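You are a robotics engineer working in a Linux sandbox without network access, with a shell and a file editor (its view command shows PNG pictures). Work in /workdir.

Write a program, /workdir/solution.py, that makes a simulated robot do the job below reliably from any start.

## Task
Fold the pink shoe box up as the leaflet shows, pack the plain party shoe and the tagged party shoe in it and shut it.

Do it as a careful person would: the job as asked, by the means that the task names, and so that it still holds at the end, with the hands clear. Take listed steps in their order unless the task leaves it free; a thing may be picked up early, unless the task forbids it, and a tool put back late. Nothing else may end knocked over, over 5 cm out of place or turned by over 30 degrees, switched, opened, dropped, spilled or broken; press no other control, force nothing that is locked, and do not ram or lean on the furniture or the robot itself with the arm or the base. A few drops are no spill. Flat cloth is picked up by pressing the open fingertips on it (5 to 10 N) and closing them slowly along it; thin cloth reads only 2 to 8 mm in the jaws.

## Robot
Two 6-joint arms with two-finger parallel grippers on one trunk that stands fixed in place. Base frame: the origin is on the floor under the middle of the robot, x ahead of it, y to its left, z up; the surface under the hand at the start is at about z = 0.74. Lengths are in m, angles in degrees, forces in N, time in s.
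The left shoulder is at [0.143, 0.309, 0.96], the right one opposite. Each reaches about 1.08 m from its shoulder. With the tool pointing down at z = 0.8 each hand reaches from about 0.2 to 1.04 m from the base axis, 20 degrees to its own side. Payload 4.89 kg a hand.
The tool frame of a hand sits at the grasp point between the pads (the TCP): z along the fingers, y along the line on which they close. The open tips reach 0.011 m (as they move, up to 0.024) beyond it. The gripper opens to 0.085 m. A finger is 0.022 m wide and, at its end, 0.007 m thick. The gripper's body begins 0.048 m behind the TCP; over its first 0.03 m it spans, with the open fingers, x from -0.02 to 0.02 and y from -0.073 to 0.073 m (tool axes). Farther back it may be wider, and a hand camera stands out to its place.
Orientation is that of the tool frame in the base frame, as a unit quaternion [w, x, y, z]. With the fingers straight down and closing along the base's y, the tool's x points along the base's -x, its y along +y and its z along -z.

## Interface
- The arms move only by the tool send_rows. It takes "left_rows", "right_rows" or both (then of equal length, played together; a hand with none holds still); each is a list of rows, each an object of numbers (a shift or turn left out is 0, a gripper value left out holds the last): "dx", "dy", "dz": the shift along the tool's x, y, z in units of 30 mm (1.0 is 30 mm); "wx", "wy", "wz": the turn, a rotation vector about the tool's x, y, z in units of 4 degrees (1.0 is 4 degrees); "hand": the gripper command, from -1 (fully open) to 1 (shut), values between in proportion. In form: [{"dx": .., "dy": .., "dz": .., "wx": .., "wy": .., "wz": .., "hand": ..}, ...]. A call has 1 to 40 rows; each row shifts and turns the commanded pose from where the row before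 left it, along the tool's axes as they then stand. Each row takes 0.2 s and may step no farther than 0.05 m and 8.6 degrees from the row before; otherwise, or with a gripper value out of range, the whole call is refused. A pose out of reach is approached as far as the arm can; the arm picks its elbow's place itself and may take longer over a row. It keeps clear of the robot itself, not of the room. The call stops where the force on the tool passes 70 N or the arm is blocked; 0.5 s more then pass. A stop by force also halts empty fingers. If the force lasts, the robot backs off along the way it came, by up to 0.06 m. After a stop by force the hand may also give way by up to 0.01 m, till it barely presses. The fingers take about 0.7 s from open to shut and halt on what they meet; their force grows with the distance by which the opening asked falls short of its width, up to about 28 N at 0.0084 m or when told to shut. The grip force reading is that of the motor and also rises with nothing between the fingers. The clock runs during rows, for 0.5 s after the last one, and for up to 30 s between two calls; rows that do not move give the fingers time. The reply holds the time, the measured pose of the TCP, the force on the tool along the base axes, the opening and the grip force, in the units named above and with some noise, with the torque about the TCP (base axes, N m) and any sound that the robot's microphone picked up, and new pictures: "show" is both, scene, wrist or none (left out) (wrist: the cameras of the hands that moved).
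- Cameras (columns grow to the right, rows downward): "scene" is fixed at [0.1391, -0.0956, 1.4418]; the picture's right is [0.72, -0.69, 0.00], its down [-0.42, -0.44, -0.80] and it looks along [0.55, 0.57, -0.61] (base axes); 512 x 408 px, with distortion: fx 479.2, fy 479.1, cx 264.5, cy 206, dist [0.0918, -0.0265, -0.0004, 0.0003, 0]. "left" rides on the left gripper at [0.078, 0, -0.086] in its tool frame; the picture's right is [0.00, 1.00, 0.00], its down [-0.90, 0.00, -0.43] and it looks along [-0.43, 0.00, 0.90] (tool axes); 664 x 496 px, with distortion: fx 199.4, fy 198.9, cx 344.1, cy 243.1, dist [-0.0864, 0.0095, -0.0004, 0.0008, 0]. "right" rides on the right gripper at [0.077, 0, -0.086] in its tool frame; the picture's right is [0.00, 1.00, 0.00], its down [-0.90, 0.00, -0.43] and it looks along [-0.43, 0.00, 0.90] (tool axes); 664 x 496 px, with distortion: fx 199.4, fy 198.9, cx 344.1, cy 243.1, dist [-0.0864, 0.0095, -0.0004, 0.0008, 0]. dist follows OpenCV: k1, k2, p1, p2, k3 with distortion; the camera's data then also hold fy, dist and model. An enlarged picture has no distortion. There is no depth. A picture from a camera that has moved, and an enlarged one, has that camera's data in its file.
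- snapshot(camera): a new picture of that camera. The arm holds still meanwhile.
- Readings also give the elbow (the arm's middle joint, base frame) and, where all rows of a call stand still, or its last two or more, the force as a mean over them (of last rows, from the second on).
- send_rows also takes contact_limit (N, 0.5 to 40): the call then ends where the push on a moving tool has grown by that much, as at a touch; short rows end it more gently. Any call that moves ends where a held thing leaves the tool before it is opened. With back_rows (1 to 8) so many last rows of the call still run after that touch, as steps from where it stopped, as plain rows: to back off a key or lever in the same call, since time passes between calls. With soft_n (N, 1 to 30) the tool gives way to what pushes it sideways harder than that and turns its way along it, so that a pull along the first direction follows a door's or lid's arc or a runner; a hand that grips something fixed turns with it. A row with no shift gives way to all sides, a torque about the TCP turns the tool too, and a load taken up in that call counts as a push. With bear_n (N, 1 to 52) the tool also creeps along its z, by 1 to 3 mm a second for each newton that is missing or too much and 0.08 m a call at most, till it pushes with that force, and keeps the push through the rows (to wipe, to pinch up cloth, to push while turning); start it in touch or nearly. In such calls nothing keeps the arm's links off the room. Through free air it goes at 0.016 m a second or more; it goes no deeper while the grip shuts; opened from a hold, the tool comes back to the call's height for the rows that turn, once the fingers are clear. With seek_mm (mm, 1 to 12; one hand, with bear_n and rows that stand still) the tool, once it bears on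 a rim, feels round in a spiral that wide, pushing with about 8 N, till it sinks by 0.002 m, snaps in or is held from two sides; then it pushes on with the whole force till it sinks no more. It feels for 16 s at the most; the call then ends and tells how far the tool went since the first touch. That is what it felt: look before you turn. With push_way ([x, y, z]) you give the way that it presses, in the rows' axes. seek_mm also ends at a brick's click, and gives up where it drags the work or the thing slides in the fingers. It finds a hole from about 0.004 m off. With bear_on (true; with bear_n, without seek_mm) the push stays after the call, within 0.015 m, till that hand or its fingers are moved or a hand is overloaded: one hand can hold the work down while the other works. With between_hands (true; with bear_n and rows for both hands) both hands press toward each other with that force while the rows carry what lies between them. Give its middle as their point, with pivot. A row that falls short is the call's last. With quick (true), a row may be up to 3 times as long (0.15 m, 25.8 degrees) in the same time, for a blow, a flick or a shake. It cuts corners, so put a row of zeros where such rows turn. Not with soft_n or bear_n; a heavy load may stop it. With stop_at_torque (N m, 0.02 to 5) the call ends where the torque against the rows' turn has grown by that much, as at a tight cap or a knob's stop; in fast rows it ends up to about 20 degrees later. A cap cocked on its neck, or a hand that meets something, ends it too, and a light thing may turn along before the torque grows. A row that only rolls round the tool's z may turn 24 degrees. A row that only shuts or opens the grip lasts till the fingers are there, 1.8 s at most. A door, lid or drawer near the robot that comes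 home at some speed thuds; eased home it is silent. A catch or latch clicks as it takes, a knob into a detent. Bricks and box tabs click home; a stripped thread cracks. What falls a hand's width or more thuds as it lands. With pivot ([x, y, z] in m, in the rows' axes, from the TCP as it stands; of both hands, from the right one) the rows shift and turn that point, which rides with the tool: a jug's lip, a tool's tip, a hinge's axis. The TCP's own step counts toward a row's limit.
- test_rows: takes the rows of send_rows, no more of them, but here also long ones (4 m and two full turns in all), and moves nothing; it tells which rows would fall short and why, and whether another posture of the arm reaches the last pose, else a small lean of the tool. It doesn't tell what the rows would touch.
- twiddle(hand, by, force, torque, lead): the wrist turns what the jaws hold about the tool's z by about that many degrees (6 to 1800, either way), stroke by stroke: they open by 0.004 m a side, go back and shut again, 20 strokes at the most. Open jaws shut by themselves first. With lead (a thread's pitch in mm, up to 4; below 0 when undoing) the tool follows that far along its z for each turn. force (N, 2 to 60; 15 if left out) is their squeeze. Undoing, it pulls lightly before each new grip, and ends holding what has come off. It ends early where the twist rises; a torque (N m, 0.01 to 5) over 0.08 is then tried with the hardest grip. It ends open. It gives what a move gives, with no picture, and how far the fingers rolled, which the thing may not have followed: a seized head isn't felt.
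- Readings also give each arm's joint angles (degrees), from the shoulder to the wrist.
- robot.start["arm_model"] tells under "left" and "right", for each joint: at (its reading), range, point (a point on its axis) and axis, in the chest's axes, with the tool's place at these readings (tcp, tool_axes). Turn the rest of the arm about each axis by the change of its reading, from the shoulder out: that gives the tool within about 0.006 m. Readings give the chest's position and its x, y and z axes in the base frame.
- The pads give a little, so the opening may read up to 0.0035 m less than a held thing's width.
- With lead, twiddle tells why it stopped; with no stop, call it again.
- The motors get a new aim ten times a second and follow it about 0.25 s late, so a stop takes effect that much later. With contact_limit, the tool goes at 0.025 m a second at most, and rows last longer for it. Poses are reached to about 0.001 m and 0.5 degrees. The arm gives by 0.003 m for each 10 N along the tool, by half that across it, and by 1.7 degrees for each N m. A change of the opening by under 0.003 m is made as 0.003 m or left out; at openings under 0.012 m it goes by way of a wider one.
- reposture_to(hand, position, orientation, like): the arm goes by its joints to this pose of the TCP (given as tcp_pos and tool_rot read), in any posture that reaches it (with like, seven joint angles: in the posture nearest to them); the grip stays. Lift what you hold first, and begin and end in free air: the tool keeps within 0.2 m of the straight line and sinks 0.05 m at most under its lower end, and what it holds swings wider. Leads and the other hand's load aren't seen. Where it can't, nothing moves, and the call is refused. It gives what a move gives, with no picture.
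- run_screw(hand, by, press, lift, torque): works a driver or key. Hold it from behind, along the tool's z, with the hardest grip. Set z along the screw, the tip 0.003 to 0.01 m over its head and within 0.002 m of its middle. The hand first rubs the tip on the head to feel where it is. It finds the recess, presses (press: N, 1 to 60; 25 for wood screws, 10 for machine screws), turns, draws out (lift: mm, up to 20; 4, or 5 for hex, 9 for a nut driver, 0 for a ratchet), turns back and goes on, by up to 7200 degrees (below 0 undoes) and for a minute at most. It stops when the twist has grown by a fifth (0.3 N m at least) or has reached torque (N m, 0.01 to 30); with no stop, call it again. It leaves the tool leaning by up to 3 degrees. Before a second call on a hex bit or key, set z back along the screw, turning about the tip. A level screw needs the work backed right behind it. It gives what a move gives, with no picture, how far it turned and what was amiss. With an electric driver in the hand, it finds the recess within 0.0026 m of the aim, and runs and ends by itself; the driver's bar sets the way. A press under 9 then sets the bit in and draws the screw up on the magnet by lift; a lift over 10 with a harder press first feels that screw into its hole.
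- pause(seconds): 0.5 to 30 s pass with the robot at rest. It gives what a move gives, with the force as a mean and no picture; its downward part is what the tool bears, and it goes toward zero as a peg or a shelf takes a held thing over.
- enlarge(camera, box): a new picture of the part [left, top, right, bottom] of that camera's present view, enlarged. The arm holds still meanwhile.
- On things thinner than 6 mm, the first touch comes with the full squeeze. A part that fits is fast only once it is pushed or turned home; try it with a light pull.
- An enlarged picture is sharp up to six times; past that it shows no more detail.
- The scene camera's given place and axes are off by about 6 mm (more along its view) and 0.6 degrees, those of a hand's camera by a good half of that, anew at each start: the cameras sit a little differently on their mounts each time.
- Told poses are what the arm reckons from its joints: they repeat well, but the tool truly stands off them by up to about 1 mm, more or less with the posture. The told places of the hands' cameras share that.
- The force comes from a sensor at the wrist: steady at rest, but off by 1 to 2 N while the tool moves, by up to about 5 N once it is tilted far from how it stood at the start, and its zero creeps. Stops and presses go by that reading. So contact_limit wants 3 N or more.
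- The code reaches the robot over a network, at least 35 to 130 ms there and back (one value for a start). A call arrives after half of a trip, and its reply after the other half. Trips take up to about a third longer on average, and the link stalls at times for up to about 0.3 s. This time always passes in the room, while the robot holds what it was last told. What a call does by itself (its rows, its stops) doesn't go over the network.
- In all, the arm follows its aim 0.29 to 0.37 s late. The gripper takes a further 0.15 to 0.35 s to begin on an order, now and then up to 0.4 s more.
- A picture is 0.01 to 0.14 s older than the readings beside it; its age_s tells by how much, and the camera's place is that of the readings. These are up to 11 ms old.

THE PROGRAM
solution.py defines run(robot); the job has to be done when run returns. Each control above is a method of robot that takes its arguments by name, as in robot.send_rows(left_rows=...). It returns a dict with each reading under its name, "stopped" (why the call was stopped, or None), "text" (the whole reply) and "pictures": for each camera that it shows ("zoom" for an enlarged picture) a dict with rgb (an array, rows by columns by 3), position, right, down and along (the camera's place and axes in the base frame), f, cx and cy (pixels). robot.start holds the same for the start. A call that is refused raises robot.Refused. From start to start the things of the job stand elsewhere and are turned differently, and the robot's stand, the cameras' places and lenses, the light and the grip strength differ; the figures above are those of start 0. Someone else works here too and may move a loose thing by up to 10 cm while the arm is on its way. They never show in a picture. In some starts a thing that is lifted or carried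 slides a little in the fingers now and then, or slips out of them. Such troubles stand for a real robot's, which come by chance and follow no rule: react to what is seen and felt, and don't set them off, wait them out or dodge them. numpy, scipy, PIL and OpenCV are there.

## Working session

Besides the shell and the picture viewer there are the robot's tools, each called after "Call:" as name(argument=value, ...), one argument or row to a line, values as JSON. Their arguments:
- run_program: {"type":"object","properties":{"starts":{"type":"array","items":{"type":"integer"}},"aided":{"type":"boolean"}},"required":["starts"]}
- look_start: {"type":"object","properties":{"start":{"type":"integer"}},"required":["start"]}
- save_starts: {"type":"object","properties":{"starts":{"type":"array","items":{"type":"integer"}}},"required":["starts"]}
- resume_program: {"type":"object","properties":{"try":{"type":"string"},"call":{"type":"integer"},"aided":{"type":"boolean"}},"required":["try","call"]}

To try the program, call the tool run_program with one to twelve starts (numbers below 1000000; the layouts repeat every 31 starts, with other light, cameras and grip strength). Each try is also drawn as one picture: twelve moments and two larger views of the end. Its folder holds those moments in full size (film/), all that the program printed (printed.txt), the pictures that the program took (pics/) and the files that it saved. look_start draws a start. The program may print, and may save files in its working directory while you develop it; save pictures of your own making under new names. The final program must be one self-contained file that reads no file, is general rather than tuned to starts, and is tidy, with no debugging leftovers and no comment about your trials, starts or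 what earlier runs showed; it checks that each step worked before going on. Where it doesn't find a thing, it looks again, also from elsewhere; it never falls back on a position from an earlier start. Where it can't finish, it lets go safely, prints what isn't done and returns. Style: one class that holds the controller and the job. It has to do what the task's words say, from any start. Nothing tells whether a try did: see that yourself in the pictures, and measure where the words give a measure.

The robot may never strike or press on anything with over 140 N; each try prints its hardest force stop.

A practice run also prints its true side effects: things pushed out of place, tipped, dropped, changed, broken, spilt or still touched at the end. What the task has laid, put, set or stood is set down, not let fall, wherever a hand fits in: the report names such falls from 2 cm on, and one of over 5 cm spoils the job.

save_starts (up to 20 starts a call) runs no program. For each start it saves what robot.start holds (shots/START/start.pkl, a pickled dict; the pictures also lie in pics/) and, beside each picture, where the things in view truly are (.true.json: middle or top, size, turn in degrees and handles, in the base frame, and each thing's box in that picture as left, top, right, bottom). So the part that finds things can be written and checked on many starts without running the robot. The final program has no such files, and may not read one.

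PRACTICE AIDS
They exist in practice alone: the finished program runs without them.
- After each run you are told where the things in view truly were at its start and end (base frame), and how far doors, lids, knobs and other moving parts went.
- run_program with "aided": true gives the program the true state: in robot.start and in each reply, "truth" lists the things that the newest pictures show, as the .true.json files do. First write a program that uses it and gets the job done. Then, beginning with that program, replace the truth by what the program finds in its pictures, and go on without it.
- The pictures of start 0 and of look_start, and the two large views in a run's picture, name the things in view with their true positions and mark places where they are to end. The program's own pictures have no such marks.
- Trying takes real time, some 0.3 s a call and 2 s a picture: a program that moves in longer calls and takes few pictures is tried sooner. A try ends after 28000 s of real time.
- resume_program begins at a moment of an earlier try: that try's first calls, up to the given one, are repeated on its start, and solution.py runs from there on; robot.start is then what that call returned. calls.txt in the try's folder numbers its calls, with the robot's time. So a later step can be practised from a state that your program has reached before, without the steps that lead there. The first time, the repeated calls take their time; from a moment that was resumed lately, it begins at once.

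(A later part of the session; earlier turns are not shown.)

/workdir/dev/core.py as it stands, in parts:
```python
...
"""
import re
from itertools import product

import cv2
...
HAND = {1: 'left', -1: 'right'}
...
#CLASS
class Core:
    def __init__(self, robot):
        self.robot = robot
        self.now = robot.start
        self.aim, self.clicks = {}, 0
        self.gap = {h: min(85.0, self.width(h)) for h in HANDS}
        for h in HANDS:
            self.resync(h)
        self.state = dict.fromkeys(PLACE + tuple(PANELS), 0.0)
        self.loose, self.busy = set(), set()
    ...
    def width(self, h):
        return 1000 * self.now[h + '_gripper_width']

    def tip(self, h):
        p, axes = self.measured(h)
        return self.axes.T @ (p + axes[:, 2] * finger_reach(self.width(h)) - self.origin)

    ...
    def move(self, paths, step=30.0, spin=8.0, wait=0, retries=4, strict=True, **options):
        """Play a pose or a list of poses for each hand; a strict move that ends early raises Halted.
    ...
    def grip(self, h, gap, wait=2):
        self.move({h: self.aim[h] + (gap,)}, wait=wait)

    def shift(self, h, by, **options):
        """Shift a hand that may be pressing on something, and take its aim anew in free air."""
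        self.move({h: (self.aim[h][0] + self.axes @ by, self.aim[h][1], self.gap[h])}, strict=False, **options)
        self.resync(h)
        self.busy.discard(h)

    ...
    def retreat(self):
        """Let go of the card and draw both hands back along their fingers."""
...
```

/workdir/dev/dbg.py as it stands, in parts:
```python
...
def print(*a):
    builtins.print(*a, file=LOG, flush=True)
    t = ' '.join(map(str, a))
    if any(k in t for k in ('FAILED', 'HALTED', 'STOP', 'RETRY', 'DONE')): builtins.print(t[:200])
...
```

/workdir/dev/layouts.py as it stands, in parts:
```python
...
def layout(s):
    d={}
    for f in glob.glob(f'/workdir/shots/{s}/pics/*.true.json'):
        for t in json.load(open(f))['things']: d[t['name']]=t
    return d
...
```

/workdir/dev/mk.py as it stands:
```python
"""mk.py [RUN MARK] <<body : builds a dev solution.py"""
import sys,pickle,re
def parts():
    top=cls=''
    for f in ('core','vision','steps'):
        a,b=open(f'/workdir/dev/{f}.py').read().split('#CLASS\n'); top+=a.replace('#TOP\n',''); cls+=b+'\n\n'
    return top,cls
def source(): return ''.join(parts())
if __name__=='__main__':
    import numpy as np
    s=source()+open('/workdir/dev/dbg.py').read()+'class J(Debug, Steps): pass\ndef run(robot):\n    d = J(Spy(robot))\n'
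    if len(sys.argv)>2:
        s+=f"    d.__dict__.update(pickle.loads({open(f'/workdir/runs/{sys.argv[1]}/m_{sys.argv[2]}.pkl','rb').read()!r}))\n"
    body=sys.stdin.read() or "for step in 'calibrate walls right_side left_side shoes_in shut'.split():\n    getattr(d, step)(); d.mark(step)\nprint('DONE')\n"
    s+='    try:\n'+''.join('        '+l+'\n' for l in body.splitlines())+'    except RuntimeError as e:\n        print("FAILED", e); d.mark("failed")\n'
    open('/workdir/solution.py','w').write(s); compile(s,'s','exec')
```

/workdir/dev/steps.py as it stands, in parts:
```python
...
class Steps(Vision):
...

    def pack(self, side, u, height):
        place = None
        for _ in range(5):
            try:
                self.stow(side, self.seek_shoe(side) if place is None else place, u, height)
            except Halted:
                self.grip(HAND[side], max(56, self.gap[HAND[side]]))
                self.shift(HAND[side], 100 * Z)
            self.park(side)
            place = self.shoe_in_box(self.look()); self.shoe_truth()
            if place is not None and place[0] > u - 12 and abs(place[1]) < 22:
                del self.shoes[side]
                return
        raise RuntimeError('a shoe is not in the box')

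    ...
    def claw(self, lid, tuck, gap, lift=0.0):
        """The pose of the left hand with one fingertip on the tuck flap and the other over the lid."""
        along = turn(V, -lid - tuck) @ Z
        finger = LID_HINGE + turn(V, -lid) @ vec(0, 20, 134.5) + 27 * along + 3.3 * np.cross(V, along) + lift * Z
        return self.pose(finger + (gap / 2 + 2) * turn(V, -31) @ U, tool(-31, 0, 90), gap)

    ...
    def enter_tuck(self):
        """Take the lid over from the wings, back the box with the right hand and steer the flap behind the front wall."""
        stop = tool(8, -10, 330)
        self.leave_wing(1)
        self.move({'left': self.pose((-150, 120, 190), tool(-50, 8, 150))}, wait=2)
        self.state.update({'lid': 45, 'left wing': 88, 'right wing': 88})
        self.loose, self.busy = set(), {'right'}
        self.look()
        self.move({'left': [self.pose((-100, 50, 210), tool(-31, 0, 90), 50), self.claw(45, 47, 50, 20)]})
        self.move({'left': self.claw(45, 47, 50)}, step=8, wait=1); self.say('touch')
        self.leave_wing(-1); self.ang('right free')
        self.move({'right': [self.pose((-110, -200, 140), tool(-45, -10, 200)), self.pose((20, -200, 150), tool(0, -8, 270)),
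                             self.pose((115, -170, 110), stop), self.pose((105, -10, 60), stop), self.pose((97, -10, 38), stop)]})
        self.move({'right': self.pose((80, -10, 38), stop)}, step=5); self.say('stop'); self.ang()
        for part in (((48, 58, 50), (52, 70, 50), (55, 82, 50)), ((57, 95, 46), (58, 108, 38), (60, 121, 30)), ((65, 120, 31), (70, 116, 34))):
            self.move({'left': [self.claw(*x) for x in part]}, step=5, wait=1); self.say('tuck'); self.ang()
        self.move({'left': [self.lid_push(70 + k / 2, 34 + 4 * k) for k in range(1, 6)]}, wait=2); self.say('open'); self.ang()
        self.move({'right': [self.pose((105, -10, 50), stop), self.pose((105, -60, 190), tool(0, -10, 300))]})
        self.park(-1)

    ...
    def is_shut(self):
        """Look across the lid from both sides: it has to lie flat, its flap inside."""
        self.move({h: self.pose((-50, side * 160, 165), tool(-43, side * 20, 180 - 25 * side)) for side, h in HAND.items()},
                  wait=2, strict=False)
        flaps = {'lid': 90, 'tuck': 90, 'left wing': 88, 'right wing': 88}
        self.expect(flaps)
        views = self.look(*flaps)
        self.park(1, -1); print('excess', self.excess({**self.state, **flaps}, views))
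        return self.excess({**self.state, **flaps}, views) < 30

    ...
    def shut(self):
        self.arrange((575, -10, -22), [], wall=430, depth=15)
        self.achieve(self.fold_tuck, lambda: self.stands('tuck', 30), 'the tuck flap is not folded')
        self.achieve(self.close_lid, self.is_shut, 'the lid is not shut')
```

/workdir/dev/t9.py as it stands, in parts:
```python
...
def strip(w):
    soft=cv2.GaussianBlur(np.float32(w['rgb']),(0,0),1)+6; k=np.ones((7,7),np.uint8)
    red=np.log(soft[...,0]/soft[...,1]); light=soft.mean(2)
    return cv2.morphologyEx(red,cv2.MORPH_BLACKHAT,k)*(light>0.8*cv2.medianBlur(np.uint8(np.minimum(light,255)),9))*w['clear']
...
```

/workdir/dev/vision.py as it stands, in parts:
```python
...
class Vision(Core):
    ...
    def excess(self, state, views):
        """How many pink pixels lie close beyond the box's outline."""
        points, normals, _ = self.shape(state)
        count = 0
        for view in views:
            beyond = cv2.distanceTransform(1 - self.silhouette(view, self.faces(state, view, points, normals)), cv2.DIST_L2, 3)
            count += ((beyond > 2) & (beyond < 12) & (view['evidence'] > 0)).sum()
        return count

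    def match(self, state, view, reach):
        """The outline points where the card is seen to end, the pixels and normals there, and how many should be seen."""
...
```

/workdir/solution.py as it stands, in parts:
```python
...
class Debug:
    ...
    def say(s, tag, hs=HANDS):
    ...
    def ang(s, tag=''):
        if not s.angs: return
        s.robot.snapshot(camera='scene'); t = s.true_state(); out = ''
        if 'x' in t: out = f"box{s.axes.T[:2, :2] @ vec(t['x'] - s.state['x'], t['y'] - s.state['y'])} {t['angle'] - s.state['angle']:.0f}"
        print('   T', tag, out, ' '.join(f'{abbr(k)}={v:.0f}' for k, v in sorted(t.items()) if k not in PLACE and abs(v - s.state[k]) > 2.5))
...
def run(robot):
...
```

View /workdir/start0/pics/000_scene.png

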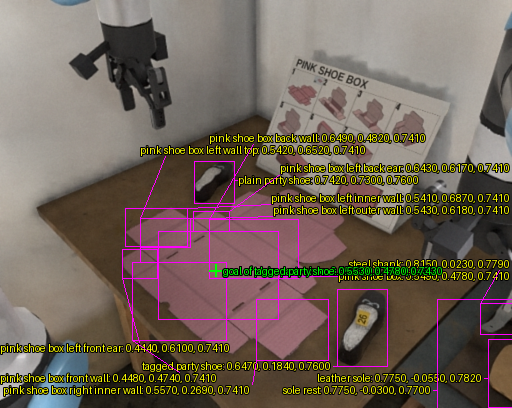

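View /workdir/start0/pics/000_right.png

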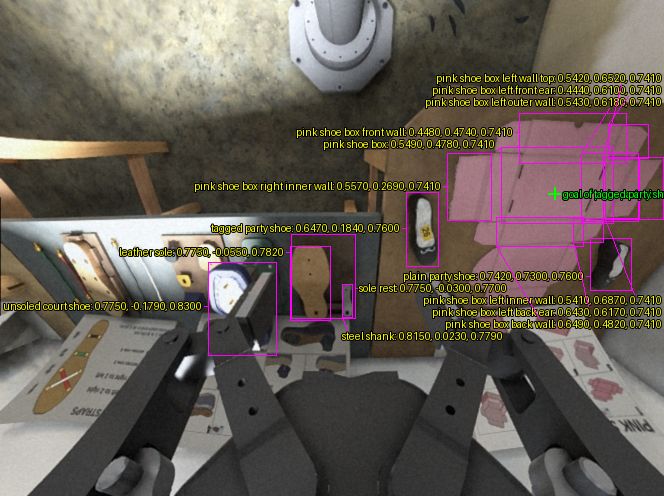

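```bash
cd /workdir/dev; cat layouts.py; cat mock.py; cat model.py | head -120; python3 - <<'EOF'
from layouts import layout
for s in range(0,16): print(s,layout(s))
EOF
```

```text
import json,glob,numpy as np,pickle
def layout(s):
    d={}
    for f in glob.glob(f'/workdir/shots/{s}/pics/*.true.json'):
        for t in json.load(open(f))['things']: d[t['name']]=t
    return d
if __name__=='__main__':
  for s in range(16):
    d=layout(s); b=d['pink shoe box']; c=np.array(b['centre']); a=np.radians(b['yaw']+90)
    R=np.array([[np.cos(a),np.sin(a),0],[-np.sin(a),np.cos(a),0],[0,0,1]])
    out=[f'{s:2d} {c[0]:.3f} {c[1]:.3f} a={np.degrees(a):.0f}']
    for k in ['plain party shoe','tagged party shoe','leaflet']:
        if k in d: out.append(f"{k[:5]} {np.round(1000*(R@(np.array(d[k]['centre'])-c))[:2])} {(d[k]['yaw']-np.degrees(a)+180)%360-180:.0f}")
    print('  '.join(out))
"kinematic stand-in for the robot: reach, arm-arm, room clearances per step"
import sys,inspect; sys.path.insert(0,'/workdir/dev')
from model import *
from layouts import layout
def load(extra=''):
    ns={}; exec(open('/workdir/dev/core.py').read()+open('/workdir/dev/steps.py').read()+extra,ns); ns['print']=lambda *a,**k:None
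    class M(ns['Steps']):
        def peek(s,*a,**k): pass
        ang=peek
        def say(s,tag,hs=None):
            if tag=='fetched':
                h=hs[0]; r=s.robot; R=s.axes@s.shoe_axes; c=r.p[h]+r.R[h][:,2]*finger_reach(46)+8*R[:,0]+2*Z
                r.load[h]=(boxpts(c,vec(84,30,20),R,8)-r.p[h])@r.R[h]
    return M,ns
class Mock:
    class Refused(Exception): pass
    def __init__(s,n,centre=None):
        s.start=pickle.load(open(f'/workdir/shots/{n}/start.pkl','rb')); s.arm={h:Arm(h,s.start) for h in HANDS}
        s.p={h:1000*vec(*s.start[h+'_tcp_pos']) for h in HANDS}; s.R={h:quat2(s.start[h+'_tool_rot']) for h in HANDS}; s.g={h:85. for h in HANDS}
        b=layout(n)['pink shoe box']; s.c=vec(*b['centre'][:2],.74)*1000; s.a=b['yaw']+90; s.log={}; s.tag=''; s.panels=None; s.ignore=(); s.ctl=None; s.hits={}; s.t=0
        s.T=turn(Z,-45 if n else 0); s.on=True; s.load={}
    def note(s,k,v,big=False):
        d=s.log.setdefault(s.tag,{}); d[k]=v if k not in d else (max if big else min)(d[k],v)
    def reply(s,stopped=None):
        r={'stopped':stopped,'text':'','clock':s.t}
        for h in HANDS:
            x,y,z,w=Rotation.from_matrix(s.R[h]).as_quat(); r.update({h+'_tcp_pos':s.p[h]/1000,h+'_tool_rot':[w,x,y,z],h+'_gripper_width':s.g[h]/1000,h+'_force':[0,0,0],h+'_joint angles':np.insert(s.arm[h].q,2,0)})
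        return r
    def pause(s,seconds): s.t+=seconds; return s.reply()
    def send_rows(s,left_rows=None,right_rows=None,**o):
        rows={h:r for h,r in (('left',left_rows),('right',right_rows)) if r}
        for i in range(len(next(iter(rows.values())))):
            s.t+=.2
            for h,r in rows.items():
                g=lambda *k:vec(*[r[i].get(x,0) for x in k])
                s.p[h]=s.p[h]+s.R[h]@g('dx','dy','dz')*30; s.R[h]=s.R[h]@Rotation.from_rotvec(g('wx','wy','wz')*4,degrees=True).as_matrix()
                if 'hand' in r[i]: s.g[h]=(1-r[i]['hand'])*42.5
                s.note('err'+h[0],s.arm[h].ik(s.p[h],s.R[h]),True); q=s.arm[h].q
                s.note('j6',175-abs(q[5])); s.note('j5',min(q[4]%180,180-q[4]%180)); s.note('elb',min(q[2],164-q[2]))
                if s.panels is not None:
                    c=s.ctl; R=c.axes.T@s.R[h]; tip=c.axes.T@(s.p[h]-c.origin)+R[:,2]*finger_reach(s.g[h])
                    found=clear(tip,R,46 if h in s.load else s.g[h],s.panels,limit=10)
                    if s.g[h]>50: s.load.pop(h,None)
                    if h in s.load:
                        P=(s.load[h]@s.R[h].T+s.p[h]-c.origin)@c.axes
                        for n,p in panels(s.panels).items():
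                            x=dist(P,p).min()
                            if x<16: found['shoe:'+n]=x
                    for k,v in found.items():
                        if not any(k.endswith(x) for x in s.ignore):
                            d=s.hits.setdefault(s.tag,{}); k=h[0]+' '+k
                            if v<d.get(k,(99,))[0]: d[k]=(v,tip)
            C={h:s.arm[h].capsules() for h in HANDS}; s.note('arms',capdist(*C.values()))
            for h in rows:
                for a,b,r in C[h]:
                    for t in (0,.5,1):
                        x=s.T.T@(a+t*(b-a)-s.c); s.note('wallv',x[1]+r,True)
                        if x[2]-r<265 and abs(x[1])<260: s.note('leafu',x[0]+r-.36*max(0,x[2]-r),True)
                s.note('low',min(min(a[2],b[2])-r for a,b,r in C[h][:6])-740)
        s.t+=.5
        return s.reply()
    def report(s):
        for t,d in s.log.items(): print(f'{t:12s}',' '.join(f'{k}={v:.0f}' for k,v in sorted(d.items())))
        for t,d in s.hits.items(): print('  ',t,'; '.join(f'{k}={v:.0f}@{p.round()}' for k,(v,p) in sorted(d.items(),key=lambda kv:kv[1][0])).replace('. ',' ').replace('  ',' '))
def worst(logs):
    out={}
    for n,log in logs.items():
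        for t,d in log.items():
            for k,v in d.items():
                big=k[:3] in('err','wal','lea'); o=out.setdefault(t,{})
                if k not in o or (v>o[k][0])==big: o[k]=(v,n)
    for t,d in out.items(): print(f'{t:12s}',' '.join(f'{k}={v:.0f}({n})' for k,(v,n) in sorted(d.items())))
"offline clearance and reach model"
import sys,pickle,json,numpy as np,cv2
sys.path.insert(0,'/workdir/dev')
from core import *
np.set_printoptions(precision=1, suppress=True, linewidth=220)
def frame(z,x):
    z=unit(z); x=unit(x-z*(x@z)); return np.column_stack([x,np.cross(z,x),z])
def boxpts(c,h,R=np.eye(3),d=5):
    ax=[np.linspace(-x,x,max(2,int(np.ceil(2*x/d))+1)) for x in h]
    P=np.stack(np.meshgrid(*ax,indexing='ij'),-1).reshape(-1,3)
    P=P[(np.abs(np.abs(P)-h)<1e-6).any(1)]
    return P@R.T+c
def bar(a,b,hx,r):
    a,b=vec(0,*a),vec(0,*b); R=frame(b-a,U); return boxpts((a+b)/2,vec(hx,r,np.linalg.norm(b-a)/2+r*.7),R)
def cyl(r,z0,z1):
    a=np.arange(0,360,12); return np.array([[r*cos(x),r*sin(x),z] for x in a for z in np.arange(z0,z1+1,8)])
def gripper(gap):
    "points in the tool frame (TCP origin), by part"
    t=finger_reach(gap); g=gap/2; parts={}
    jz=t-44; ang=np.degrees(np.arcsin((g-5.7)/57.5)); a=39.8-ang
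    el=vec(30.6+31.5*cos(a)+3.76*sin(a),-83.8+31.5*sin(a)-3.76*cos(a))
    f=boxpts(vec(0,g+3,t-18.7),vec(11,3,18.7),d=3); f2=boxpts(vec(0,g+7,t-30),vec(8,5,10),d=3)
    link=np.vstack([bar((g+7,jz),(g+25.7,jz-7),13.5,6.5),bar((g+25.7,jz-7),el,13.5,7),bar(el,(30.6,-83.8),6,7),bar((12.7,-77.3),(g+7,jz),19.5,6)])
    m=vec(1,-1,1)
    parts['finger+']=np.vstack([f,f2]); parts['finger-']=np.vstack([f,f2])*m
    parts['link']=np.vstack([link,link*m])
    parts['body']=np.vstack([cyl(38,-142,-90),boxpts(vec(0,0,-78),vec(30,37,12),d=8)])
    parts['cam']=np.vstack([boxpts(vec(85,0,-101),vec(15,15,13),turn(V,-25.5)),boxpts(vec(57,0,-113),vec(22,5,5),turn(V,-25))])
    parts['plug']=boxpts(vec(-49,0,-108),vec(13,18,22))
    parts['wrist']=cyl(42,-290,-145)
    return parts
SHAPES={'wall':[(0,-105),(63,-105),(63,105),(0,105)],'ear':[(0,2),(60,2),(64,6),(64,44),(40,57),(0,60.5)],
 'outer':[(0,-70.5),(63,-70.5),(63,70.5),(0,70.5)],'top':[(0,-67),(6.7,-67),(6.7,67),(0,67)],'inner':[(0,-67),(60,-63.5),(60,63.5),(0,67)],
 'lid':[(0,-97),(134.5,-97),(134.5,97),(0,97)],'wing':[(0,0),(15,4),(29,15),(42,33),(53,58),(53,108),(0,126)],
 'tuck':[(0,-92),(37,-92),(51,-86),(57,-72),(57,72),(51,86),(37,92),(0,92)],'base':[(-69,-108),(69,-108),(69,108),(-69,108)]}
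def panels(a):
    "name -> (origin, outward direction, direction along the crease, polygon)"
    g=lambda k:a.get(k,0); out={'base':(1.3*Z,U,V,SHAPES['base'])}
    def fold(o,d,n,ang): return o,cos(ang)*d+sin(ang)*n,cos(ang)*n-sin(ang)*d
    for nm,e in(('F',-1),('B',1)):
        o,d,n=fold(vec(69*e,0,1.3),e*U,Z,g(nm+'W')); out[nm+'W']=(o,d,V,SHAPES['wall'])
        for sn,s in(('L',1),('R',-1)):
            o2,d2,_=fold(o+105*s*V,s*V,n,g(sn+nm+'E')); out[sn+nm+'E']=(o2,d2,d,SHAPES['ear'])
    o,d,n=fold(o+63*d,d,n,g('L')); out['L']=(o,d,V,SHAPES['lid'])
    o2,d2,_=fold(o+134.5*d,d,n,g('T')); out['T']=(o2,d2,V,SHAPES['tuck'])
    for sn,s in(('L',1),('R',-1)):
        o2,d2,_=fold(o+97*s*V,s*V,n,g(sn+'LW')); out[sn+'LW']=(o2,d2,d,SHAPES['wing'])
        o2,d2,n2=fold(vec(0,108.3*s,1.3),s*V,Z,g(sn+'OW')); out[sn+'OW']=(o2,d2,U,SHAPES['outer'])
        o2,d2,n2=fold(o2+63.2*d2,d2,n2,g(sn+'WT')); out[sn+'WT']=(o2,d2,U,SHAPES['top'])
        o2,d2,n2=fold(o2+6.7*d2,d2,n2,g(sn+'IW')); out[sn+'IW']=(o2,d2,U,SHAPES['inner'])
    return out
def dist(P,panel):
    o,d,c,poly=panel; q=P-o; x=np.stack([q@d,q@c],1); h=np.abs(q@np.cross(d,c))-1.3
    poly=np.array(poly,float); e=np.roll(poly,-1,0)-poly
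    rel=x[:,None]-poly; t=np.clip((rel*e).sum(-1)/(e*e).sum(-1),0,1); dd=np.linalg.norm(rel-t[...,None]*e,axis=-1).min(1)
    cr=e[:,0]*rel[...,1]-e[:,1]*rel[...,0]; dd[(cr>=0).all(1)|(cr<=0).all(1)]=0
    return np.hypot(dd,np.maximum(h,0))
_g={}
def clear(tip,R,gap,angles,limit=12):
    if round(gap) not in _g: _g[round(gap)]=gripper(gap)
    tcp=np.asarray(tip,float)-R[:,2]*finger_reach(gap); out={}
    pan=panels(angles)
    for k,P in _g[round(gap)].items():
        P=P@R.T+tcp
        if P[:,2].min()<limit: out[k+':table']=P[:,2].min()
        for n,p in pan.items():
            d=dist(P,p).min()
            if d<limit: out[k+':'+n]=d
    return out
def sweep(items,limit=12):
    best={}
    for i,it in enumerate(items):
        for k,v in clear(*it,limit=limit).items():
            if k not in best or v<best[k][0]: best[k]=(v,i)
    return ' '.join(f'{k}={v:.0f}@{i}' for k,(v,i) in sorted(best.items(),key=lambda kv:kv[1]))
class Arm:
    def __init__(s,h,start=None):
        st=start or pickle.load(open('/workdir/shots/10/start.pkl','rb')); m=st['arm_model'][h]; i=[0,1,3,4,5,6]; c=1000*vec(*st['chest position'])
        s.at=np.array(m['at'])[i]; s.range=np.array(m['range'])[i]; s.pt=1000*np.array(m['point'])[i]+c; s.ax=np.array([unit(m['axis'][k]) for k in i])
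        s.tcp=1000*np.array(m['tcp'])+c; s.R=quat2(st[h+'_tool_rot']); s.q=s.at.copy()
    def fk(s,q):
        R=np.eye(3); t=np.zeros(3); pts=[]; axs=[]
        Rs=Rotation.from_rotvec(s.ax*np.radians(q-s.at)[:,None]).as_matrix()
        for p,a,Q in zip(s.pt,s.ax,Rs):
            pts.append(R@p+t); axs.append(R@a); t=t+R@(p-Q@p); R=R@Q
        return R@s.tcp+t,R@s.R,np.array(pts),np.array(axs)
    def ik(s,p,R,q=None):
        q=(s.q if q is None else q).copy()
        for it in range(40):
            p0,R0,pts,axs=s.fk(q); e=np.r_[p-p0,300*Rotation.from_matrix(R@R0.T).as_rotvec()]
            if np.abs(e).max()<.3: break
            J=np.vstack([np.cross(axs,p0-pts).T,300*axs.T]); dq=J.T@np.linalg.solve(J@J.T+100*np.eye(6),e)
            q=np.clip(q+np.degrees(dq)*min(1,.3/np.abs(dq).max()),*s.range.T)
        s.q=q; return np.abs(e).max()
    def capsules(s,q=None):
        p,R,pts,ax=s.fk(s.q if q is None else q); b,sh,el,w1,w2,fl=pts; a=ax[1]; side=np.sign((el-sh)@a)
        e0=el-a*((el-sh)@a); wc=fl-R[:,2]*100
        return [(sh,e0,58),(e0,el,62),(el,w1,45),(w1-a*side*-40,w2,48),(w2,wc,45),(wc-R[:,2]*40,fl+R[:,2]*60,45),(p-R[:,2]*70-R[:,1]*45,p-R[:,2]*70+R[:,1]*45,22),(p-R[:,2]*100,p-R[:,2]*100+R[:,0]*85,22),(p-R[:,2]*50,p+R[:,2]*15,14)]
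def quat2(q): return Rotation.from_quat([q[1],q[2],q[3],q[0]]).as_matrix()
def capdist(A,B):
    t=np.linspace(0,1,12)[:,None]; best=1e9
    for a0,a1,ra in A:
        for b0,b1,rb in B:
            best=min(best,np.linalg.norm((a0+t*(a1-a0))[:,None]-(b0+t*(b1-b0))[None],axis=-1).min()-ra-rb)
    return best
if __name__=='__main__':
    ims=[]
    for f,(gap,cam) in zip(('002','005','008'),((0,180),(0,110),(40,250))):
        c={k:np.array(v) for k,v in json.load(open(f'/workdir/runs/013_start10/pics/{f}_zoom.json')).items()}; im=cv2.imread(f'/workdir/runs/013_start10/pics/{f}_zoom.png')
        B=turn(Z,-36); R=B@tool(0,0,cam); tcp=vec(659,-12,860)-R[:,2]*finger_reach(gap); im=cv2.resize(im,None,fx=2,fy=2)
        for k,P in gripper(gap).items():
            if k=='wrist': continue
            m=cv2.convexHull((2*project(c,P@R.T+tcp)).astype(np.int32)); cv2.polylines(im,[m],True,(0,255,0),1)
        ims.append(im[200:850,250:950])
    cv2.imwrite('/workdir/pics/fit.png',np.hstack(ims))
0 {'pink shoe box': {'name': 'pink shoe box', 'centre': [0.549, 0.478, 0.741], 'size': [0.216, 0.138, 0.003], 'yaw': -88.0, 'tilt': 0, 'foot_top_z': [0.74, 0.743], 'box': [240, 175, 346, 241]}, 'plain party shoe': {'name': 'plain party shoe', 'centre': [0.742, 0.73, 0.76], 'size': [0.167, 0.06, 0.04], 'yaw': 25.0, 'tilt': 0, 'foot_top_z': [0.74, 0.78], 'box': [384, 254, 412, 308]}, 'pink shoe box inside': {'name': 'pink shoe box inside', 'top': [0.553, 0.478, 0.743], 'size': [0.172, 0.111], 'yaw': -88.0}, 'tagged party shoe': {'name': 'tagged party shoe', 'centre': [0.647, 0.184, 0.76], 'size': [0.167, 0.06, 0.04], 'yaw': 17.0, 'tilt': 0, 'foot_top_z': [0.74, 0.78], 'box': [152, 218, 212, 280]}, 'pink shoe box left outer wall': {'name': 'pink shoe box left outer wall', 'centre': [0.543, 0.618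, 0.741], 'moves': 'turns', 'axis': [1.0, 0.04, 0.0], 'pivot': [0.544, 0.586, 0.741], 'now': 0.0, 'shut_open': [90.0, 0.0], 'box': [344, 174, 376, 237]}, 'pink shoe box left front ear': {'name': 'pink shoe box left front ear', 'centre': [0.444, 0.61, 0.741], 'handles': [[0.447, 0.636, 0.741]], 'moves': 'turns', 'axis': [1.0, 0.04, 0.0], 'pivot': [0.443, 0.579, 0.741], 'now': -0.0, 'shut_open': [90.0, 0.0], 'box': [341, 143, 375, 174]}, 'leather sole': {'name': 'leather sole', 'centre': [0.775, -0.055, 0.782], 'size': [0.237, 0.084, 0.044], 'yaw': 180.0, 'tilt': 0, 'foot_top_z': [0.76, 0.804], 'box': [85, 263, 149, 322]}, 'pink shoe box left wall top': {'name': 'pink shoe box left wall top', 'centre': [0.542, 0.652, 0.741], 'moves': 'turns', 'axis': [1.0, 0.04, 0.0], 'pivot': [0.542, 0.649, 0.741], 'now': 0.0, 'shut_open': [90.0, 0.0], 'box': [374, 176, 378, 235]}, 'pink shoe box left inner wall': {'name': 'pink shoe box left inner wall', 'centre': [0.541, 0.687, 0.741], 'handles': [[0.54, 0.71, 0.741]], 'moves': 'turns', 'axis': [1.0, 0.04, 0.0], 'pivot': [0.542, 0.656, 0.741], 'now': 0.0, 'shut_open': [90.0, 0.0], 'box': [376, 175, 409, 235]}, 'pink shoe box front wall': {'name': 'pink shoe box front wall', 'centre': [0.448, 0.474, 0.741], 'moves': 'turns', 'axis': [-0.04, 1.0, 0.0], 'pivot': [0.48, 0.475, 0.741], 'now': 0.0, 'shut_open': [90.0, 0.0], 'box': [234, 142, 343, 181]}, 'pink shoe box left back ear': {'name': 'pink shoe box left back ear', 'centre': [0.643, 0.617, 0.741], 'handles': [[0.638, 0.643, 0.741]], 'moves': 'turns', 'axis': [1.0, 0.04, 0.0], 'pivot': [0.646, 0.586, 0.741], 'now': 0.0, 'shut_open': [90.0, 0.0], 'box': [345, 237, 373, 260]}, 'unsoled court shoe': {'name': 'unsoled court shoe', 'centre': [0.775, -0.179, 0.83], 'size': [0.237, 0.083, 0.132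], 'yaw': -180.0, 'tilt': 0, 'foot_top_z': [0.764, 0.896], 'box': [-1, 276, 114, 350]}, 'sole rest': {'name': 'sole rest', 'centre': [0.775, -0.03, 0.77], 'size': [0.24, 0.14, 0.06], 'yaw': -180.0, 'tilt': 0, 'foot_top_z': [0.74, 0.8], 'box': [99, 251, 175, 321]}, 'pink shoe box back wall': {'name': 'pink shoe box back wall', 'centre': [0.649, 0.482, 0.741], 'moves': 'turns', 'axis': [0.04, -1.0, 0.0], 'pivot': [0.618, 0.48, 0.741], 'now': -0.0, 'shut_open': [90.0, 0.0], 'box': [257, 237, 346, 264]}, 'steel shank': {'name': 'steel shank', 'centre': [0.815, 0.023, 0.779], 'size': [0.131, 0.025, 0.039], 'yaw': 180.0, 'tilt': 0, 'foot_top_z': [0.76, 0.799], 'box': [132, 293, 167, 319]}, 'pink shoe box right inner wall': {'name': 'pink shoe box right inner wall', 'centre': [0.557, 0.269, 0.741], 'handles': [[0.558, 0.245, 0.741]], 'moves': 'turns', 'axis': [-1.0, -0.04, 0.0], 'pivot': [0.555, 0.3, 0.741], 'now': 0.0, 'shut_open': [90.0, 0.0], 'box': [185, 184, 229, 240]}}
< truncated lines 203-214 >
...rty shoe', 'centre': [0.543, -0.284, 0.76], 'size': [0.167, 0.06, 0.04], 'yaw': -48.0, 'tilt': 0, 'foot_top_z': [0.74, 0.78], 'box': [90, 169, 140, 238]}, 'pink shoe box front wall': {'name': 'pink shoe box front wall', 'centre': [0.624, 0.103, 0.741], 'moves': 'turns', 'axis': [0.91, 0.4, 0.0], 'pivot': [0.636, 0.074, 0.741], 'now': 0.0, 'shut_open': [90.0, 0.0], 'box': [265, 184, 344, 286]}, 'pink shoe box right front ear': {'name': 'pink shoe box right front ear', 'centre': [0.5, 0.047, 0.741], 'handles': [[0.478, 0.032, 0.741]], 'moves': 'turns', 'axis': [-0.4, 0.91, 0.0], 'pivot': [0.527, 0.061, 0.741], 'now': -0.0, 'shut_open': [90.0, 0.0], 'box': [247, 152, 295, 199]}, 'steel shank': {'name': 'steel shank', 'centre': [0.557, -0.524, 0.779], 'size': [0.131, 0.025, 0.039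], 'yaw': 135.0, 'tilt': 0, 'foot_top_z': [0.76, 0.799], 'box': [0, 205, 26, 239]}, 'leather sole': {'name': 'leather sole', 'centre': [0.473, -0.552, 0.782], 'size': [0.237, 0.084, 0.044], 'yaw': 135.0, 'tilt': 0, 'foot_top_z': [0.76, 0.804]}, 'pink shoe box right lid wing': {'name': 'pink shoe box right lid wing', 'centre': [0.635, -0.222, 0.741], 'handles': [[0.621, -0.245, 0.741]], 'moves': 'turns', 'axis': [-0.4, 0.91, 0.0], 'pivot': [0.655, -0.209, 0.741], 'now': 0.0, 'shut_open': [90.0, 0.0], 'box': [139, 231, 188, 264]}, 'pink shoe box left front ear': {'name': 'pink shoe box left front ear', 'centre': [0.748, 0.157, 0.741], 'handles': [[0.774, 0.164, 0.741]], 'moves': 'turns', 'axis': [0.4, -0.91, 0.0], 'pivot': [0.719, 0.146, 0.741], 'now': -0.0, 'shut_open': [90.0, 0.0], 'box': [319, 277, 349, 306]}, 'pink shoe box right outer wall': {'name': 'pink shoe box right outer wall', 'centre': [0.536, -0.046, 0.741], 'moves': 'turns', 'axis': [-0.4, 0.91, 0.0], 'pivot': [0.565, -0.033, 0.741], 'now': 0.0, 'shut_open': [90.0, 0.0], 'box': [185, 163, 266, 227]}, 'sole rest': {'name': 'sole rest', 'centre': [0.491, -0.534, 0.77], 'size': [0.24, 0.14, 0.06], 'yaw': 135.0, 'tilt': 0, 'foot_top_z': [0.74, 0.8], 'box': [-2, 127, 55, 242]}, 'pink shoe box tuck flap': {'name': 'pink shoe box tuck flap', 'centre': [0.783, -0.259, 0.741], 'handles': [[0.791, -0.277, 0.741]], 'moves': 'turns', 'axis': [-0.91, -0.4, 0.0], 'pivot': [0.772, -0.233, 0.741], 'now': -0.0, 'shut_open': [90.0, 0.0], 'box': [139, 266, 202, 326]}, 'pink shoe box right wall top': {'name': 'pink shoe box right wall top', 'centre': [0.504, -0.06, 0.741], 'moves': 'turns', 'axis': [-0.4, 0.91, 0.0], 'pivot': [0.507, -0.058, 0.741], 'now': 0.0, 'shut_open': [90.0, 0.0], 'box': [185, 161, 244, 198]}, 'pink shoe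 box right inner wall': {'name': 'pink shoe box right inner wall', 'centre': [0.473, -0.074, 0.741], 'handles': [[0.452, -0.083, 0.741]], 'moves': 'turns', 'axis': [-0.4, 0.91, 0.0], 'pivot': [0.501, -0.061, 0.741], 'now': 0.0, 'shut_open': [90.0, 0.0], 'box': [164, 125, 243, 195]}, 'pink shoe box lid': {'name': 'pink shoe box lid', 'centre': [0.745, -0.172, 0.741], 'moves': 'turns', 'axis': [-0.91, -0.4, 0.0], 'pivot': [0.718, -0.11, 0.741], 'now': -0.0, 'shut_open': [90.0, 0.0], 'box': [148, 243, 234, 324]}}
13 {'pink shoe box': {'name': 'pink shoe box', 'centre': [0.664, -0.038, 0.741], 'size': [0.216, 0.138, 0.003], 'yaw': -149.0, 'tilt': 0, 'foot_top_z': [0.74, 0.743], 'box': [133, 137, 267, 278]}, 'plain party shoe': {'name': 'plain party shoe', 'centre': [0.977, -0.06, 0.76], 'size': [0.167, 0.06, 0.04], 'yaw': -42.0, 'tilt': 0, 'foot_top_z': [0.74, 0.78]}, 'pink shoe box inside': {'name': 'pink shoe box inside', 'top': [0.666, -0.042, 0.743], 'size': [0.172, 0.111], 'yaw': -149.0}, 'tagged party shoe': {'name': 'tagged party shoe', 'centre': [0.592, -0.371, 0.76], 'size': [0.167, 0.06, 0.04], 'yaw': -30.0, 'tilt': 0, 'foot_top_z': [0.74, 0.78], 'box': [-1, 140, 61, 228]}, 'pink shoe box left front ear': {'name': 'pink shoe box left front ear', 'centre': [0.73, 0.117, 0.741], 'handles': [[0.754, 0.127, 0.741]], 'moves': 'turns', 'axis': [0.51, -0.86, 0.0], 'pivot': [0.702, 0.103, 0.741], 'now': -0.0, 'shut_open': [90.0, 0.0], 'box': [265, 230, 303, 269]}, 'pink shoe box front wall': {'name': 'pink shoe box front wall', 'centre': [0.613, 0.048, 0.741], 'moves': 'turns', 'axis': [0.86, 0.51, 0.0], 'pivot': [0.629, 0.021, 0.741], 'now': 0.0, 'shut_open': [90.0, 0.0], 'box': [177, 114, 292, 245]}, 'pink shoe box left outer wall': {'name': 'pink shoe box left outer wall',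 'centre': [0.784, 0.034, 0.741], 'moves': 'turns', 'axis': [0.51, -0.86, 0.0], 'pivot': [0.757, 0.017, 0.741], 'now': 0.0, 'shut_open': [90.0, 0.0], 'box': [215, 246, 286, 299]}, 'pink shoe box left wall top': {'name': 'pink shoe box left wall top', 'centre': [0.814, 0.052, 0.741], 'moves': 'turns', 'axis': [0.51, -0.86, 0.0], 'pivot': [0.811, 0.05, 0.741], 'now': 0.0, 'shut_open': [90.0, 0.0], 'box': [237, 271, 286, 299]}, 'pink shoe box left inner wall': {'name': 'pink shoe box left inner wall', 'centre': [0.844, 0.069, 0.741], 'handles': [[0.863, 0.081, 0.741]], 'moves': 'turns', 'axis': [0.51, -0.86, 0.0], 'pivot': [0.817, 0.053, 0.741], 'now': 0.0, 'shut_open': [90.0, 0.0], 'box': [274, 274, 303, 308]}, 'steel shank': {'name': 'steel shank', 'centre': [0.522, -0.56, 0.779], 'size': [0.131, 0.025, 0.039], 'yaw': 135.0, 'tilt': 0, 'foot_top_z': [0.76, 0.799]}, 'pink shoe box right lid wing': {'name': 'pink shoe box right lid wing', 'centre': [0.664, -0.273, 0.741], 'handles': [[0.652, -0.297, 0.741]], 'moves': 'turns', 'axis': [-0.51, 0.86, 0.0], 'pivot': [0.682, -0.258, 0.741], 'now': 0.0, 'shut_open': [90.0, 0.0], 'box': [76, 204, 121, 243]}, 'pink shoe box right back ear': {'name': 'pink shoe box right back ear', 'centre': [0.598, -0.193, 0.741], 'handles': [[0.574, -0.203, 0.741]], 'moves': 'turns', 'axis': [-0.51, 0.86, 0.0], 'pivot': [0.626, -0.179, 0.741], 'now': 0.0, 'shut_open': [90.0, 0.0], 'box': [94, 160, 136, 209]}, 'pink shoe box right front ear': {'name': 'pink shoe box right front ear', 'centre': [0.496, -0.023, 0.741], 'handles': [[0.476, -0.039, 0.741]], 'moves': 'turns', 'axis': [-0.51, 0.86, 0.0], 'pivot': [0.522, -0.005, 0.741], 'now': -0.0, 'shut_open': [90.0, 0.0], 'box': [151, 83, 209, 145]}, 'leather sole': {'name': 'leather sole', 'centre':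 [0.438, -0.587, 0.782], 'size': [0.237, 0.084, 0.044], 'yaw': 135.0, 'tilt': 0, 'foot_top_z': [0.76, 0.804]}, 'pink shoe box right inner wall': {'name': 'pink shoe box right inner wall', 'centre': [0.484, -0.145, 0.741], 'handles': [[0.465, -0.157, 0.741]], 'moves': 'turns', 'axis': [-0.51, 0.86, 0.0], 'pivot': [0.511, -0.129, 0.741], 'now': 0.0, 'shut_open': [90.0, 0.0], 'box': [75, 63, 153, 158]}, 'sole rest': {'name': 'sole rest', 'centre': [0.456, -0.569, 0.77], 'size': [0.24, 0.14, 0.06], 'yaw': 135.0, 'tilt': 0, 'foot_top_z': [0.74, 0.8]}}
14 {'pink shoe box': {'name': 'pink shoe box', 'centre': [0.704, 0.084, 0.741], 'size': [0.216, 0.138, 0.003], 'yaw': -143.0, 'tilt': 0, 'foot_top_z': [0.74, 0.743], 'box': [164, 193, 287, 305]}, 'plain party shoe': {'name': 'plain party shoe', 'centre': [1.001, 0.085, 0.76], 'size': [0.167, 0.06, 0.04], 'yaw': -48.0, 'tilt': 0, 'foot_top_z': [0.74, 0.78], 'box': [249, 338, 279, 372]}, 'pink shoe box inside': {'name': 'pink shoe box inside', 'top': [0.707, 0.081, 0.743], 'size': [0.172, 0.111], 'yaw': -143.0}, 'tagged party shoe': {'name': 'tagged party shoe', 'centre': [0.63, -0.249, 0.76], 'size': [0.167, 0.06, 0.04], 'yaw': -35.0, 'tilt': 0, 'foot_top_z': [0.74, 0.78], 'box': [40, 189, 90, 260]}, 'pink shoe box front wall': {'name': 'pink shoe box front wall', 'centre': [0.644, 0.165, 0.741], 'moves': 'turns', 'axis': [0.8, 0.6, 0.0], 'pivot': [0.663, 0.14, 0.741], 'now': 0.0, 'shut_open': [90.0, 0.0], 'box': [203, 171, 308, 278]}, 'pink shoe box left front ear': {'name': 'pink shoe box left front ear', 'centre': [0.754, 0.245, 0.741], 'handles': [[0.777, 0.257, 0.741]], 'moves': 'turns', 'axis': [0.6, -0.8, 0.0], 'pivot': [0.728, 0.228, 0.741], 'now': -0.0, 'shut_open': [90.0, 0.0], 'box': [287, 264, 323, 297]}, 'pink shoe box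 right lid wing': {'name': 'pink shoe box right lid wing', 'centre': [0.728, -0.149, 0.741], 'handles': [[0.719, -0.175, 0.741]], 'moves': 'turns', 'axis': [-0.6, 0.8, 0.0], 'pivot': [0.745, -0.132, 0.741], 'now': 0.0, 'shut_open': [90.0, 0.0], 'box': [114, 252, 154, 286]}, 'pink shoe box right back ear': {'name': 'pink shoe box right back ear', 'centre': [0.654, -0.077, 0.741], 'handles': [[0.631, -0.089, 0.741]], 'moves': 'turns', 'axis': [-0.6, 0.8, 0.0], 'pivot': [0.681, -0.06, 0.741], 'now': 0.0, 'shut_open': [90.0, 0.0], 'box': [129, 216, 165, 255]}, 'pink shoe box right front ear': {'name': 'pink shoe box right front ear', 'centre': [0.536, 0.083, 0.741], 'handles': [[0.517, 0.064, 0.741]], 'moves': 'turns', 'axis': [-0.6, 0.8, 0.0], 'pivot': [0.56, 0.103, 0.741], 'now': -0.0, 'shut_open': [90.0, 0.0], 'box': [175, 146, 226, 196]}, 'pink shoe box right inner wall': {'name': 'pink shoe box right inner wall', 'centre': [0.536, -0.041, 0.741], 'handles': [[0.518, -0.055, 0.741]], 'moves': 'turns', 'axis': [-0.6, 0.8, 0.0], 'pivot': [0.561, -0.022, 0.741], 'now': 0.0, 'shut_open': [90.0, 0.0], 'box': [109, 133, 173, 212]}, 'pink shoe box right wall top': {'name': 'pink shoe box right wall top', 'centre': [0.564, -0.02, 0.741], 'moves': 'turns', 'axis': [-0.6, 0.8, 0.0], 'pivot': [0.567, -0.018, 0.741], 'now': 0.0, 'shut_open': [90.0, 0.0], 'box': [136, 164, 173, 213]}, 'pink shoe box left outer wall': {'name': 'pink shoe box left outer wall', 'centre': [0.816, 0.168, 0.741], 'moves': 'turns', 'axis': [0.6, -0.8, 0.0], 'pivot': [0.791, 0.149, 0.741], 'now': 0.0, 'shut_open': [90.0, 0.0], 'box': [274, 279, 307, 318]}, 'pink shoe box right outer wall': {'name': 'pink shoe box right outer wall', 'centre': [0.592, 0.001, 0.741], 'moves': 'turns', 'axis': [-0.6, 0.8, 0.0],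 'pivot': [0.617, 0.02, 0.741], 'now': 0.0, 'shut_open': [90.0, 0.0], 'box': [137, 163, 203, 238]}, 'pink shoe box left wall top': {'name': 'pink shoe box left wall top', 'centre': [0.844, 0.189, 0.741], 'moves': 'turns', 'axis': [0.6, -0.8, 0.0], 'pivot': [0.842, 0.187, 0.741], 'now': 0.0, 'shut_open': [90.0, 0.0], 'box': [272, 299, 309, 322]}, 'pink shoe box left inner wall': {'name': 'pink shoe box left inner wall', 'centre': [0.872, 0.209, 0.741], 'handles': [[0.89, 0.223, 0.741]], 'moves': 'turns', 'axis': [0.6, -0.8, 0.0], 'pivot': [0.847, 0.191, 0.741], 'now': 0.0, 'shut_open': [90.0, 0.0], 'box': [269, 301, 325, 340]}, 'steel shank': {'name': 'steel shank', 'centre': [0.522, -0.489, 0.779], 'size': [0.131, 0.025, 0.039], 'yaw': 135.0, 'tilt': 0, 'foot_top_z': [0.76, 0.799]}}
15 {'pink shoe box': {'name': 'pink shoe box', 'centre': [0.63, 0.035, 0.741], 'size': [0.216, 0.138, 0.003], 'yaw': -120.0, 'tilt': 0, 'foot_top_z': [0.74, 0.743], 'box': [227, 183, 336, 276]}, 'plain party shoe': {'name': 'plain party shoe', 'centre': [0.991, 0.069, 0.76], 'size': [0.167, 0.06, 0.04], 'yaw': -43.0, 'tilt': 0, 'foot_top_z': [0.74, 0.78], 'box': [288, 326, 329, 359]}, 'pink shoe box inside': {'name': 'pink shoe box inside', 'top': [0.633, 0.033, 0.743], 'size': [0.172, 0.111], 'yaw': -120.0}, 'tagged party shoe': {'name': 'tagged party shoe', 'centre': [0.577, -0.283, 0.76], 'size': [0.167, 0.06, 0.04], 'yaw': -68.0, 'tilt': 0, 'foot_top_z': [0.74, 0.78], 'box': [119, 195, 175, 237]}, 'steel shank': {'name': 'steel shank', 'centre': [0.522, -0.489, 0.779], 'size': [0.131, 0.025, 0.039], 'yaw': 135.0, 'tilt': 0, 'foot_top_z': [0.76, 0.799], 'box': [40, 176, 67, 219]}, 'pink shoe box left front ear': {'name': 'pink shoe box left front ear', 'centre': [0.613, 0.202, 0.741], 'handles':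 [[0.629, 0.222, 0.741]], 'moves': 'turns', 'axis': [0.86, -0.51, 0.0], 'pivot': [0.595, 0.176, 0.741], 'now': -0.0, 'shut_open': [90.0, 0.0], 'box': [336, 209, 370, 243]}, 'pink shoe box front wall': {'name': 'pink shoe box front wall', 'centre': [0.543, 0.085, 0.741], 'moves': 'turns', 'axis': [0.51, 0.86, 0.0], 'pivot': [0.57, 0.07, 0.741], 'now': 0.0, 'shut_open': [90.0, 0.0], 'box': [246, 155, 349, 232]}, 'leather sole': {'name': 'leather sole', 'centre': [0.438, -0.516, 0.782], 'size': [0.237, 0.084, 0.044], 'yaw': 135.0, 'tilt': 0, 'foot_top_z': [0.76, 0.804], 'box': [-3, 108, 42, 203]}, 'pink shoe box right lid wing': {'name': 'pink shoe box right lid wing', 'centre': [0.742, -0.171, 0.741], 'handles': [[0.744, -0.198, 0.741]], 'moves': 'turns', 'axis': [-0.86, 0.51, 0.0], 'pivot': [0.751, -0.149, 0.741], 'now': 0.0, 'shut_open': [90.0, 0.0], 'box': [196, 258, 225, 294]}, 'pink shoe box left outer wall': {'name': 'pink shoe box left outer wall', 'centre': [0.7, 0.155, 0.741], 'moves': 'turns', 'axis': [0.86, -0.51, 0.0], 'pivot': [0.684, 0.128, 0.741], 'now': 0.0, 'shut_open': [90.0, 0.0], 'box': [309, 233, 361, 287]}, 'pink shoe box right back ear': {'name': 'pink shoe box right back ear', 'centre': [0.646, -0.133, 0.741], 'handles': [[0.63, -0.153, 0.741]], 'moves': 'turns', 'axis': [-0.86, 0.51, 0.0], 'pivot': [0.664, -0.107, 0.741], 'now': 0.0, 'shut_open': [90.0, 0.0], 'box': [199, 226, 228, 257]}, 'pink shoe box right inner wall': {'name': 'pink shoe box right inner wall', 'centre': [0.524, -0.146, 0.741], 'handles': [[0.512, -0.166, 0.741]], 'moves': 'turns', 'axis': [-0.86, 0.51, 0.0], 'pivot': [0.54, -0.119, 0.741], 'now': 0.0, 'shut_open': [90.0, 0.0], 'box': [174, 154, 214, 223]}, 'pink shoe box left wall top': {'name': 'pink shoe box left wall top', 'centre':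 [0.718, 0.186, 0.741], 'moves': 'turns', 'axis': [0.86, -0.51, 0.0], 'pivot': [0.716, 0.182, 0.741], 'now': 0.0, 'shut_open': [90.0, 0.0], 'box': [333, 246, 362, 287]}, 'sole rest': {'name': 'sole rest', 'centre': [0.456, -0.499, 0.77], 'size': [0.24, 0.14, 0.06], 'yaw': 135.0, 'tilt': 0, 'foot_top_z': [0.74, 0.8], 'box': [10, 92, 98, 224]}, 'pink shoe box left inner wall': {'name': 'pink shoe box left inner wall', 'centre': [0.735, 0.215, 0.741], 'handles': [[0.747, 0.235, 0.741]], 'moves': 'turns', 'axis': [0.86, -0.51, 0.0], 'pivot': [0.72, 0.188, 0.741], 'now': 0.0, 'shut_open': [90.0, 0.0], 'box': [335, 247, 382, 295]}, 'pink shoe box right wall top': {'name': 'pink shoe box right wall top', 'centre': [0.541, -0.116, 0.741], 'moves': 'turns', 'axis': [-0.86, 0.51, 0.0], 'pivot': [0.543, -0.113, 0.741], 'now': 0.0, 'shut_open': [90.0, 0.0], 'box': [199, 169, 216, 223]}}
```

```bash
cd /workdir/dev; python3 - <<'EOF'
s=open('vision.py').read()
s=s.replace("(beyond > 2) & (beyond < 12)","(beyond > 2.5) & (beyond < 12)")
open('vision.py','w').write(s)
s=open('steps.py').read()
s=s.replace("views) < 30","views) < 20")
s=s.replace('''        for part in (((48, 58, 50), (52, 70, 50), (55, 82, 50)), ((57, 95, 46), (58, 108, 38), (60, 121, 30)), ((65, 120, 31), (70, 116, 34))):
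            self.move({'left': [self.claw(*x) for x in part]}, step=5, wait=1); self.say('tuck'); self.ang()
''','''        tip_in = ((48, 58, 50), (52, 70, 50), (55, 82, 50))
        curl = ((57, 95, 46), (58, 108, 38), (60, 121, 30))
        sink = ((65, 120, 31), (70, 116, 34))
        for phase in (tip_in, curl, sink):
            self.move({'left': [self.claw(*angles) for angles in phase]}, step=5, wait=1); self.say('tuck'); self.ang()
''')
s=s.replace('''    def pack(self, side, u, height):
        place = None
''','''    def release(self, h):
        """Open a hand and lift it; a shoe that it still holds is first set down by feel."""
        if self.width(h) > self.gap[h] + 25:
            self.shift(h, -self.tip(h)[2] * Z, step=8, contact_limit=6)
        self.grip(h, max(56, self.gap[h]))
        self.shift(h, 100 * Z)

    def pack(self, side, u, height):
        place = None
''')
s=s.replace('''                self.grip(HAND[side], max(56, self.gap[HAND[side]]))
                self.shift(HAND[side], 100 * Z)
            self.park''','''                self.release(HAND[side])
            self.park''')
s+='''
    def work(self):
        stages = [(self.calibrate, 'finding the blank'), (self.walls, 'the front and back walls'),
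                  (self.right_side, 'the right wall'), (self.left_side, 'the left wall'),
                  (self.shoes_in, 'packing the shoes'), (self.shut, 'shutting the lid')]
        try:
            while stages:
                stages[0][0]()
                del stages[0]
            print('The box is folded, packed and shut.')
        except (RuntimeError, self.robot.Refused) as error:
            print(f'Stopped: {error}. Not done: {", ".join(name for _, name in stages)}.')
            with suppress(RuntimeError, self.robot.Refused):
                self.retreat()
'''
open('steps.py','w').write(s)
s=open('core.py').read()
s=s.replace("import re\nfrom itertools","import re\nfrom contextlib import suppress\nfrom itertools")
open('core.py','w').write(s)
EOF
cat > final.py <<'EOF'
"final.py : builds the tidy solution.py"
import re,ast
from mk import parts
top,cls=parts()
cls=re.sub(r"class (Vision|Steps)\(\w+\):\n","",cls).replace('class Core:\n','class BoxPacker:\n    """The controller and the job."""\n\n')
out=[]
for l in cls.split('\n'):
    l=re.sub(r"; (self\.(say|ang|heights|shoe_truth)|print)\(.*$","",l)
    if re.match(r"\s*(self\.(note|note_shoe|say|ang|heights)\(|print\((f'lifted|'arrange))",l): continue
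    out.append(l)
cls='\n'.join(out)
cls=re.sub(r"    def carry\(.*?\n\n","",cls,flags=re.S)
cls=re.sub(r"self\.carry\(h, (.*)\)\n",r"self.move({h: \1}, step=20, wait=2, retries=0)\n",cls)
cls=re.sub(r"\n{3,}","\n\n",cls).rstrip()+"\n\n\ndef run(robot):\n    BoxPacker(robot).work()\n"
s=re.sub(r"\n{4,}","\n\n\n",top)+cls
ast.parse(s); open('/workdir/solution.py','w').write(s); open('/workdir/dev/final_solution.py','w').write(s)
print(len(s.split('\n')),'lines; longest',max(map(len,s.split('\n')))); print([l.strip()[:60] for l in s.split('\n') if 'print' in l or '; self' in l])
EOF
python3 final.py; cp steps.py steps_v11.py; cp vision.py vision_v11.py; cp core.py core_v11.py
```

```text
1143 lines; longest 141
["print('The box is folded, packed and shut.')", 'print(f\'Stopped: {error}. Not done: {", ".join(name for _, n']
```

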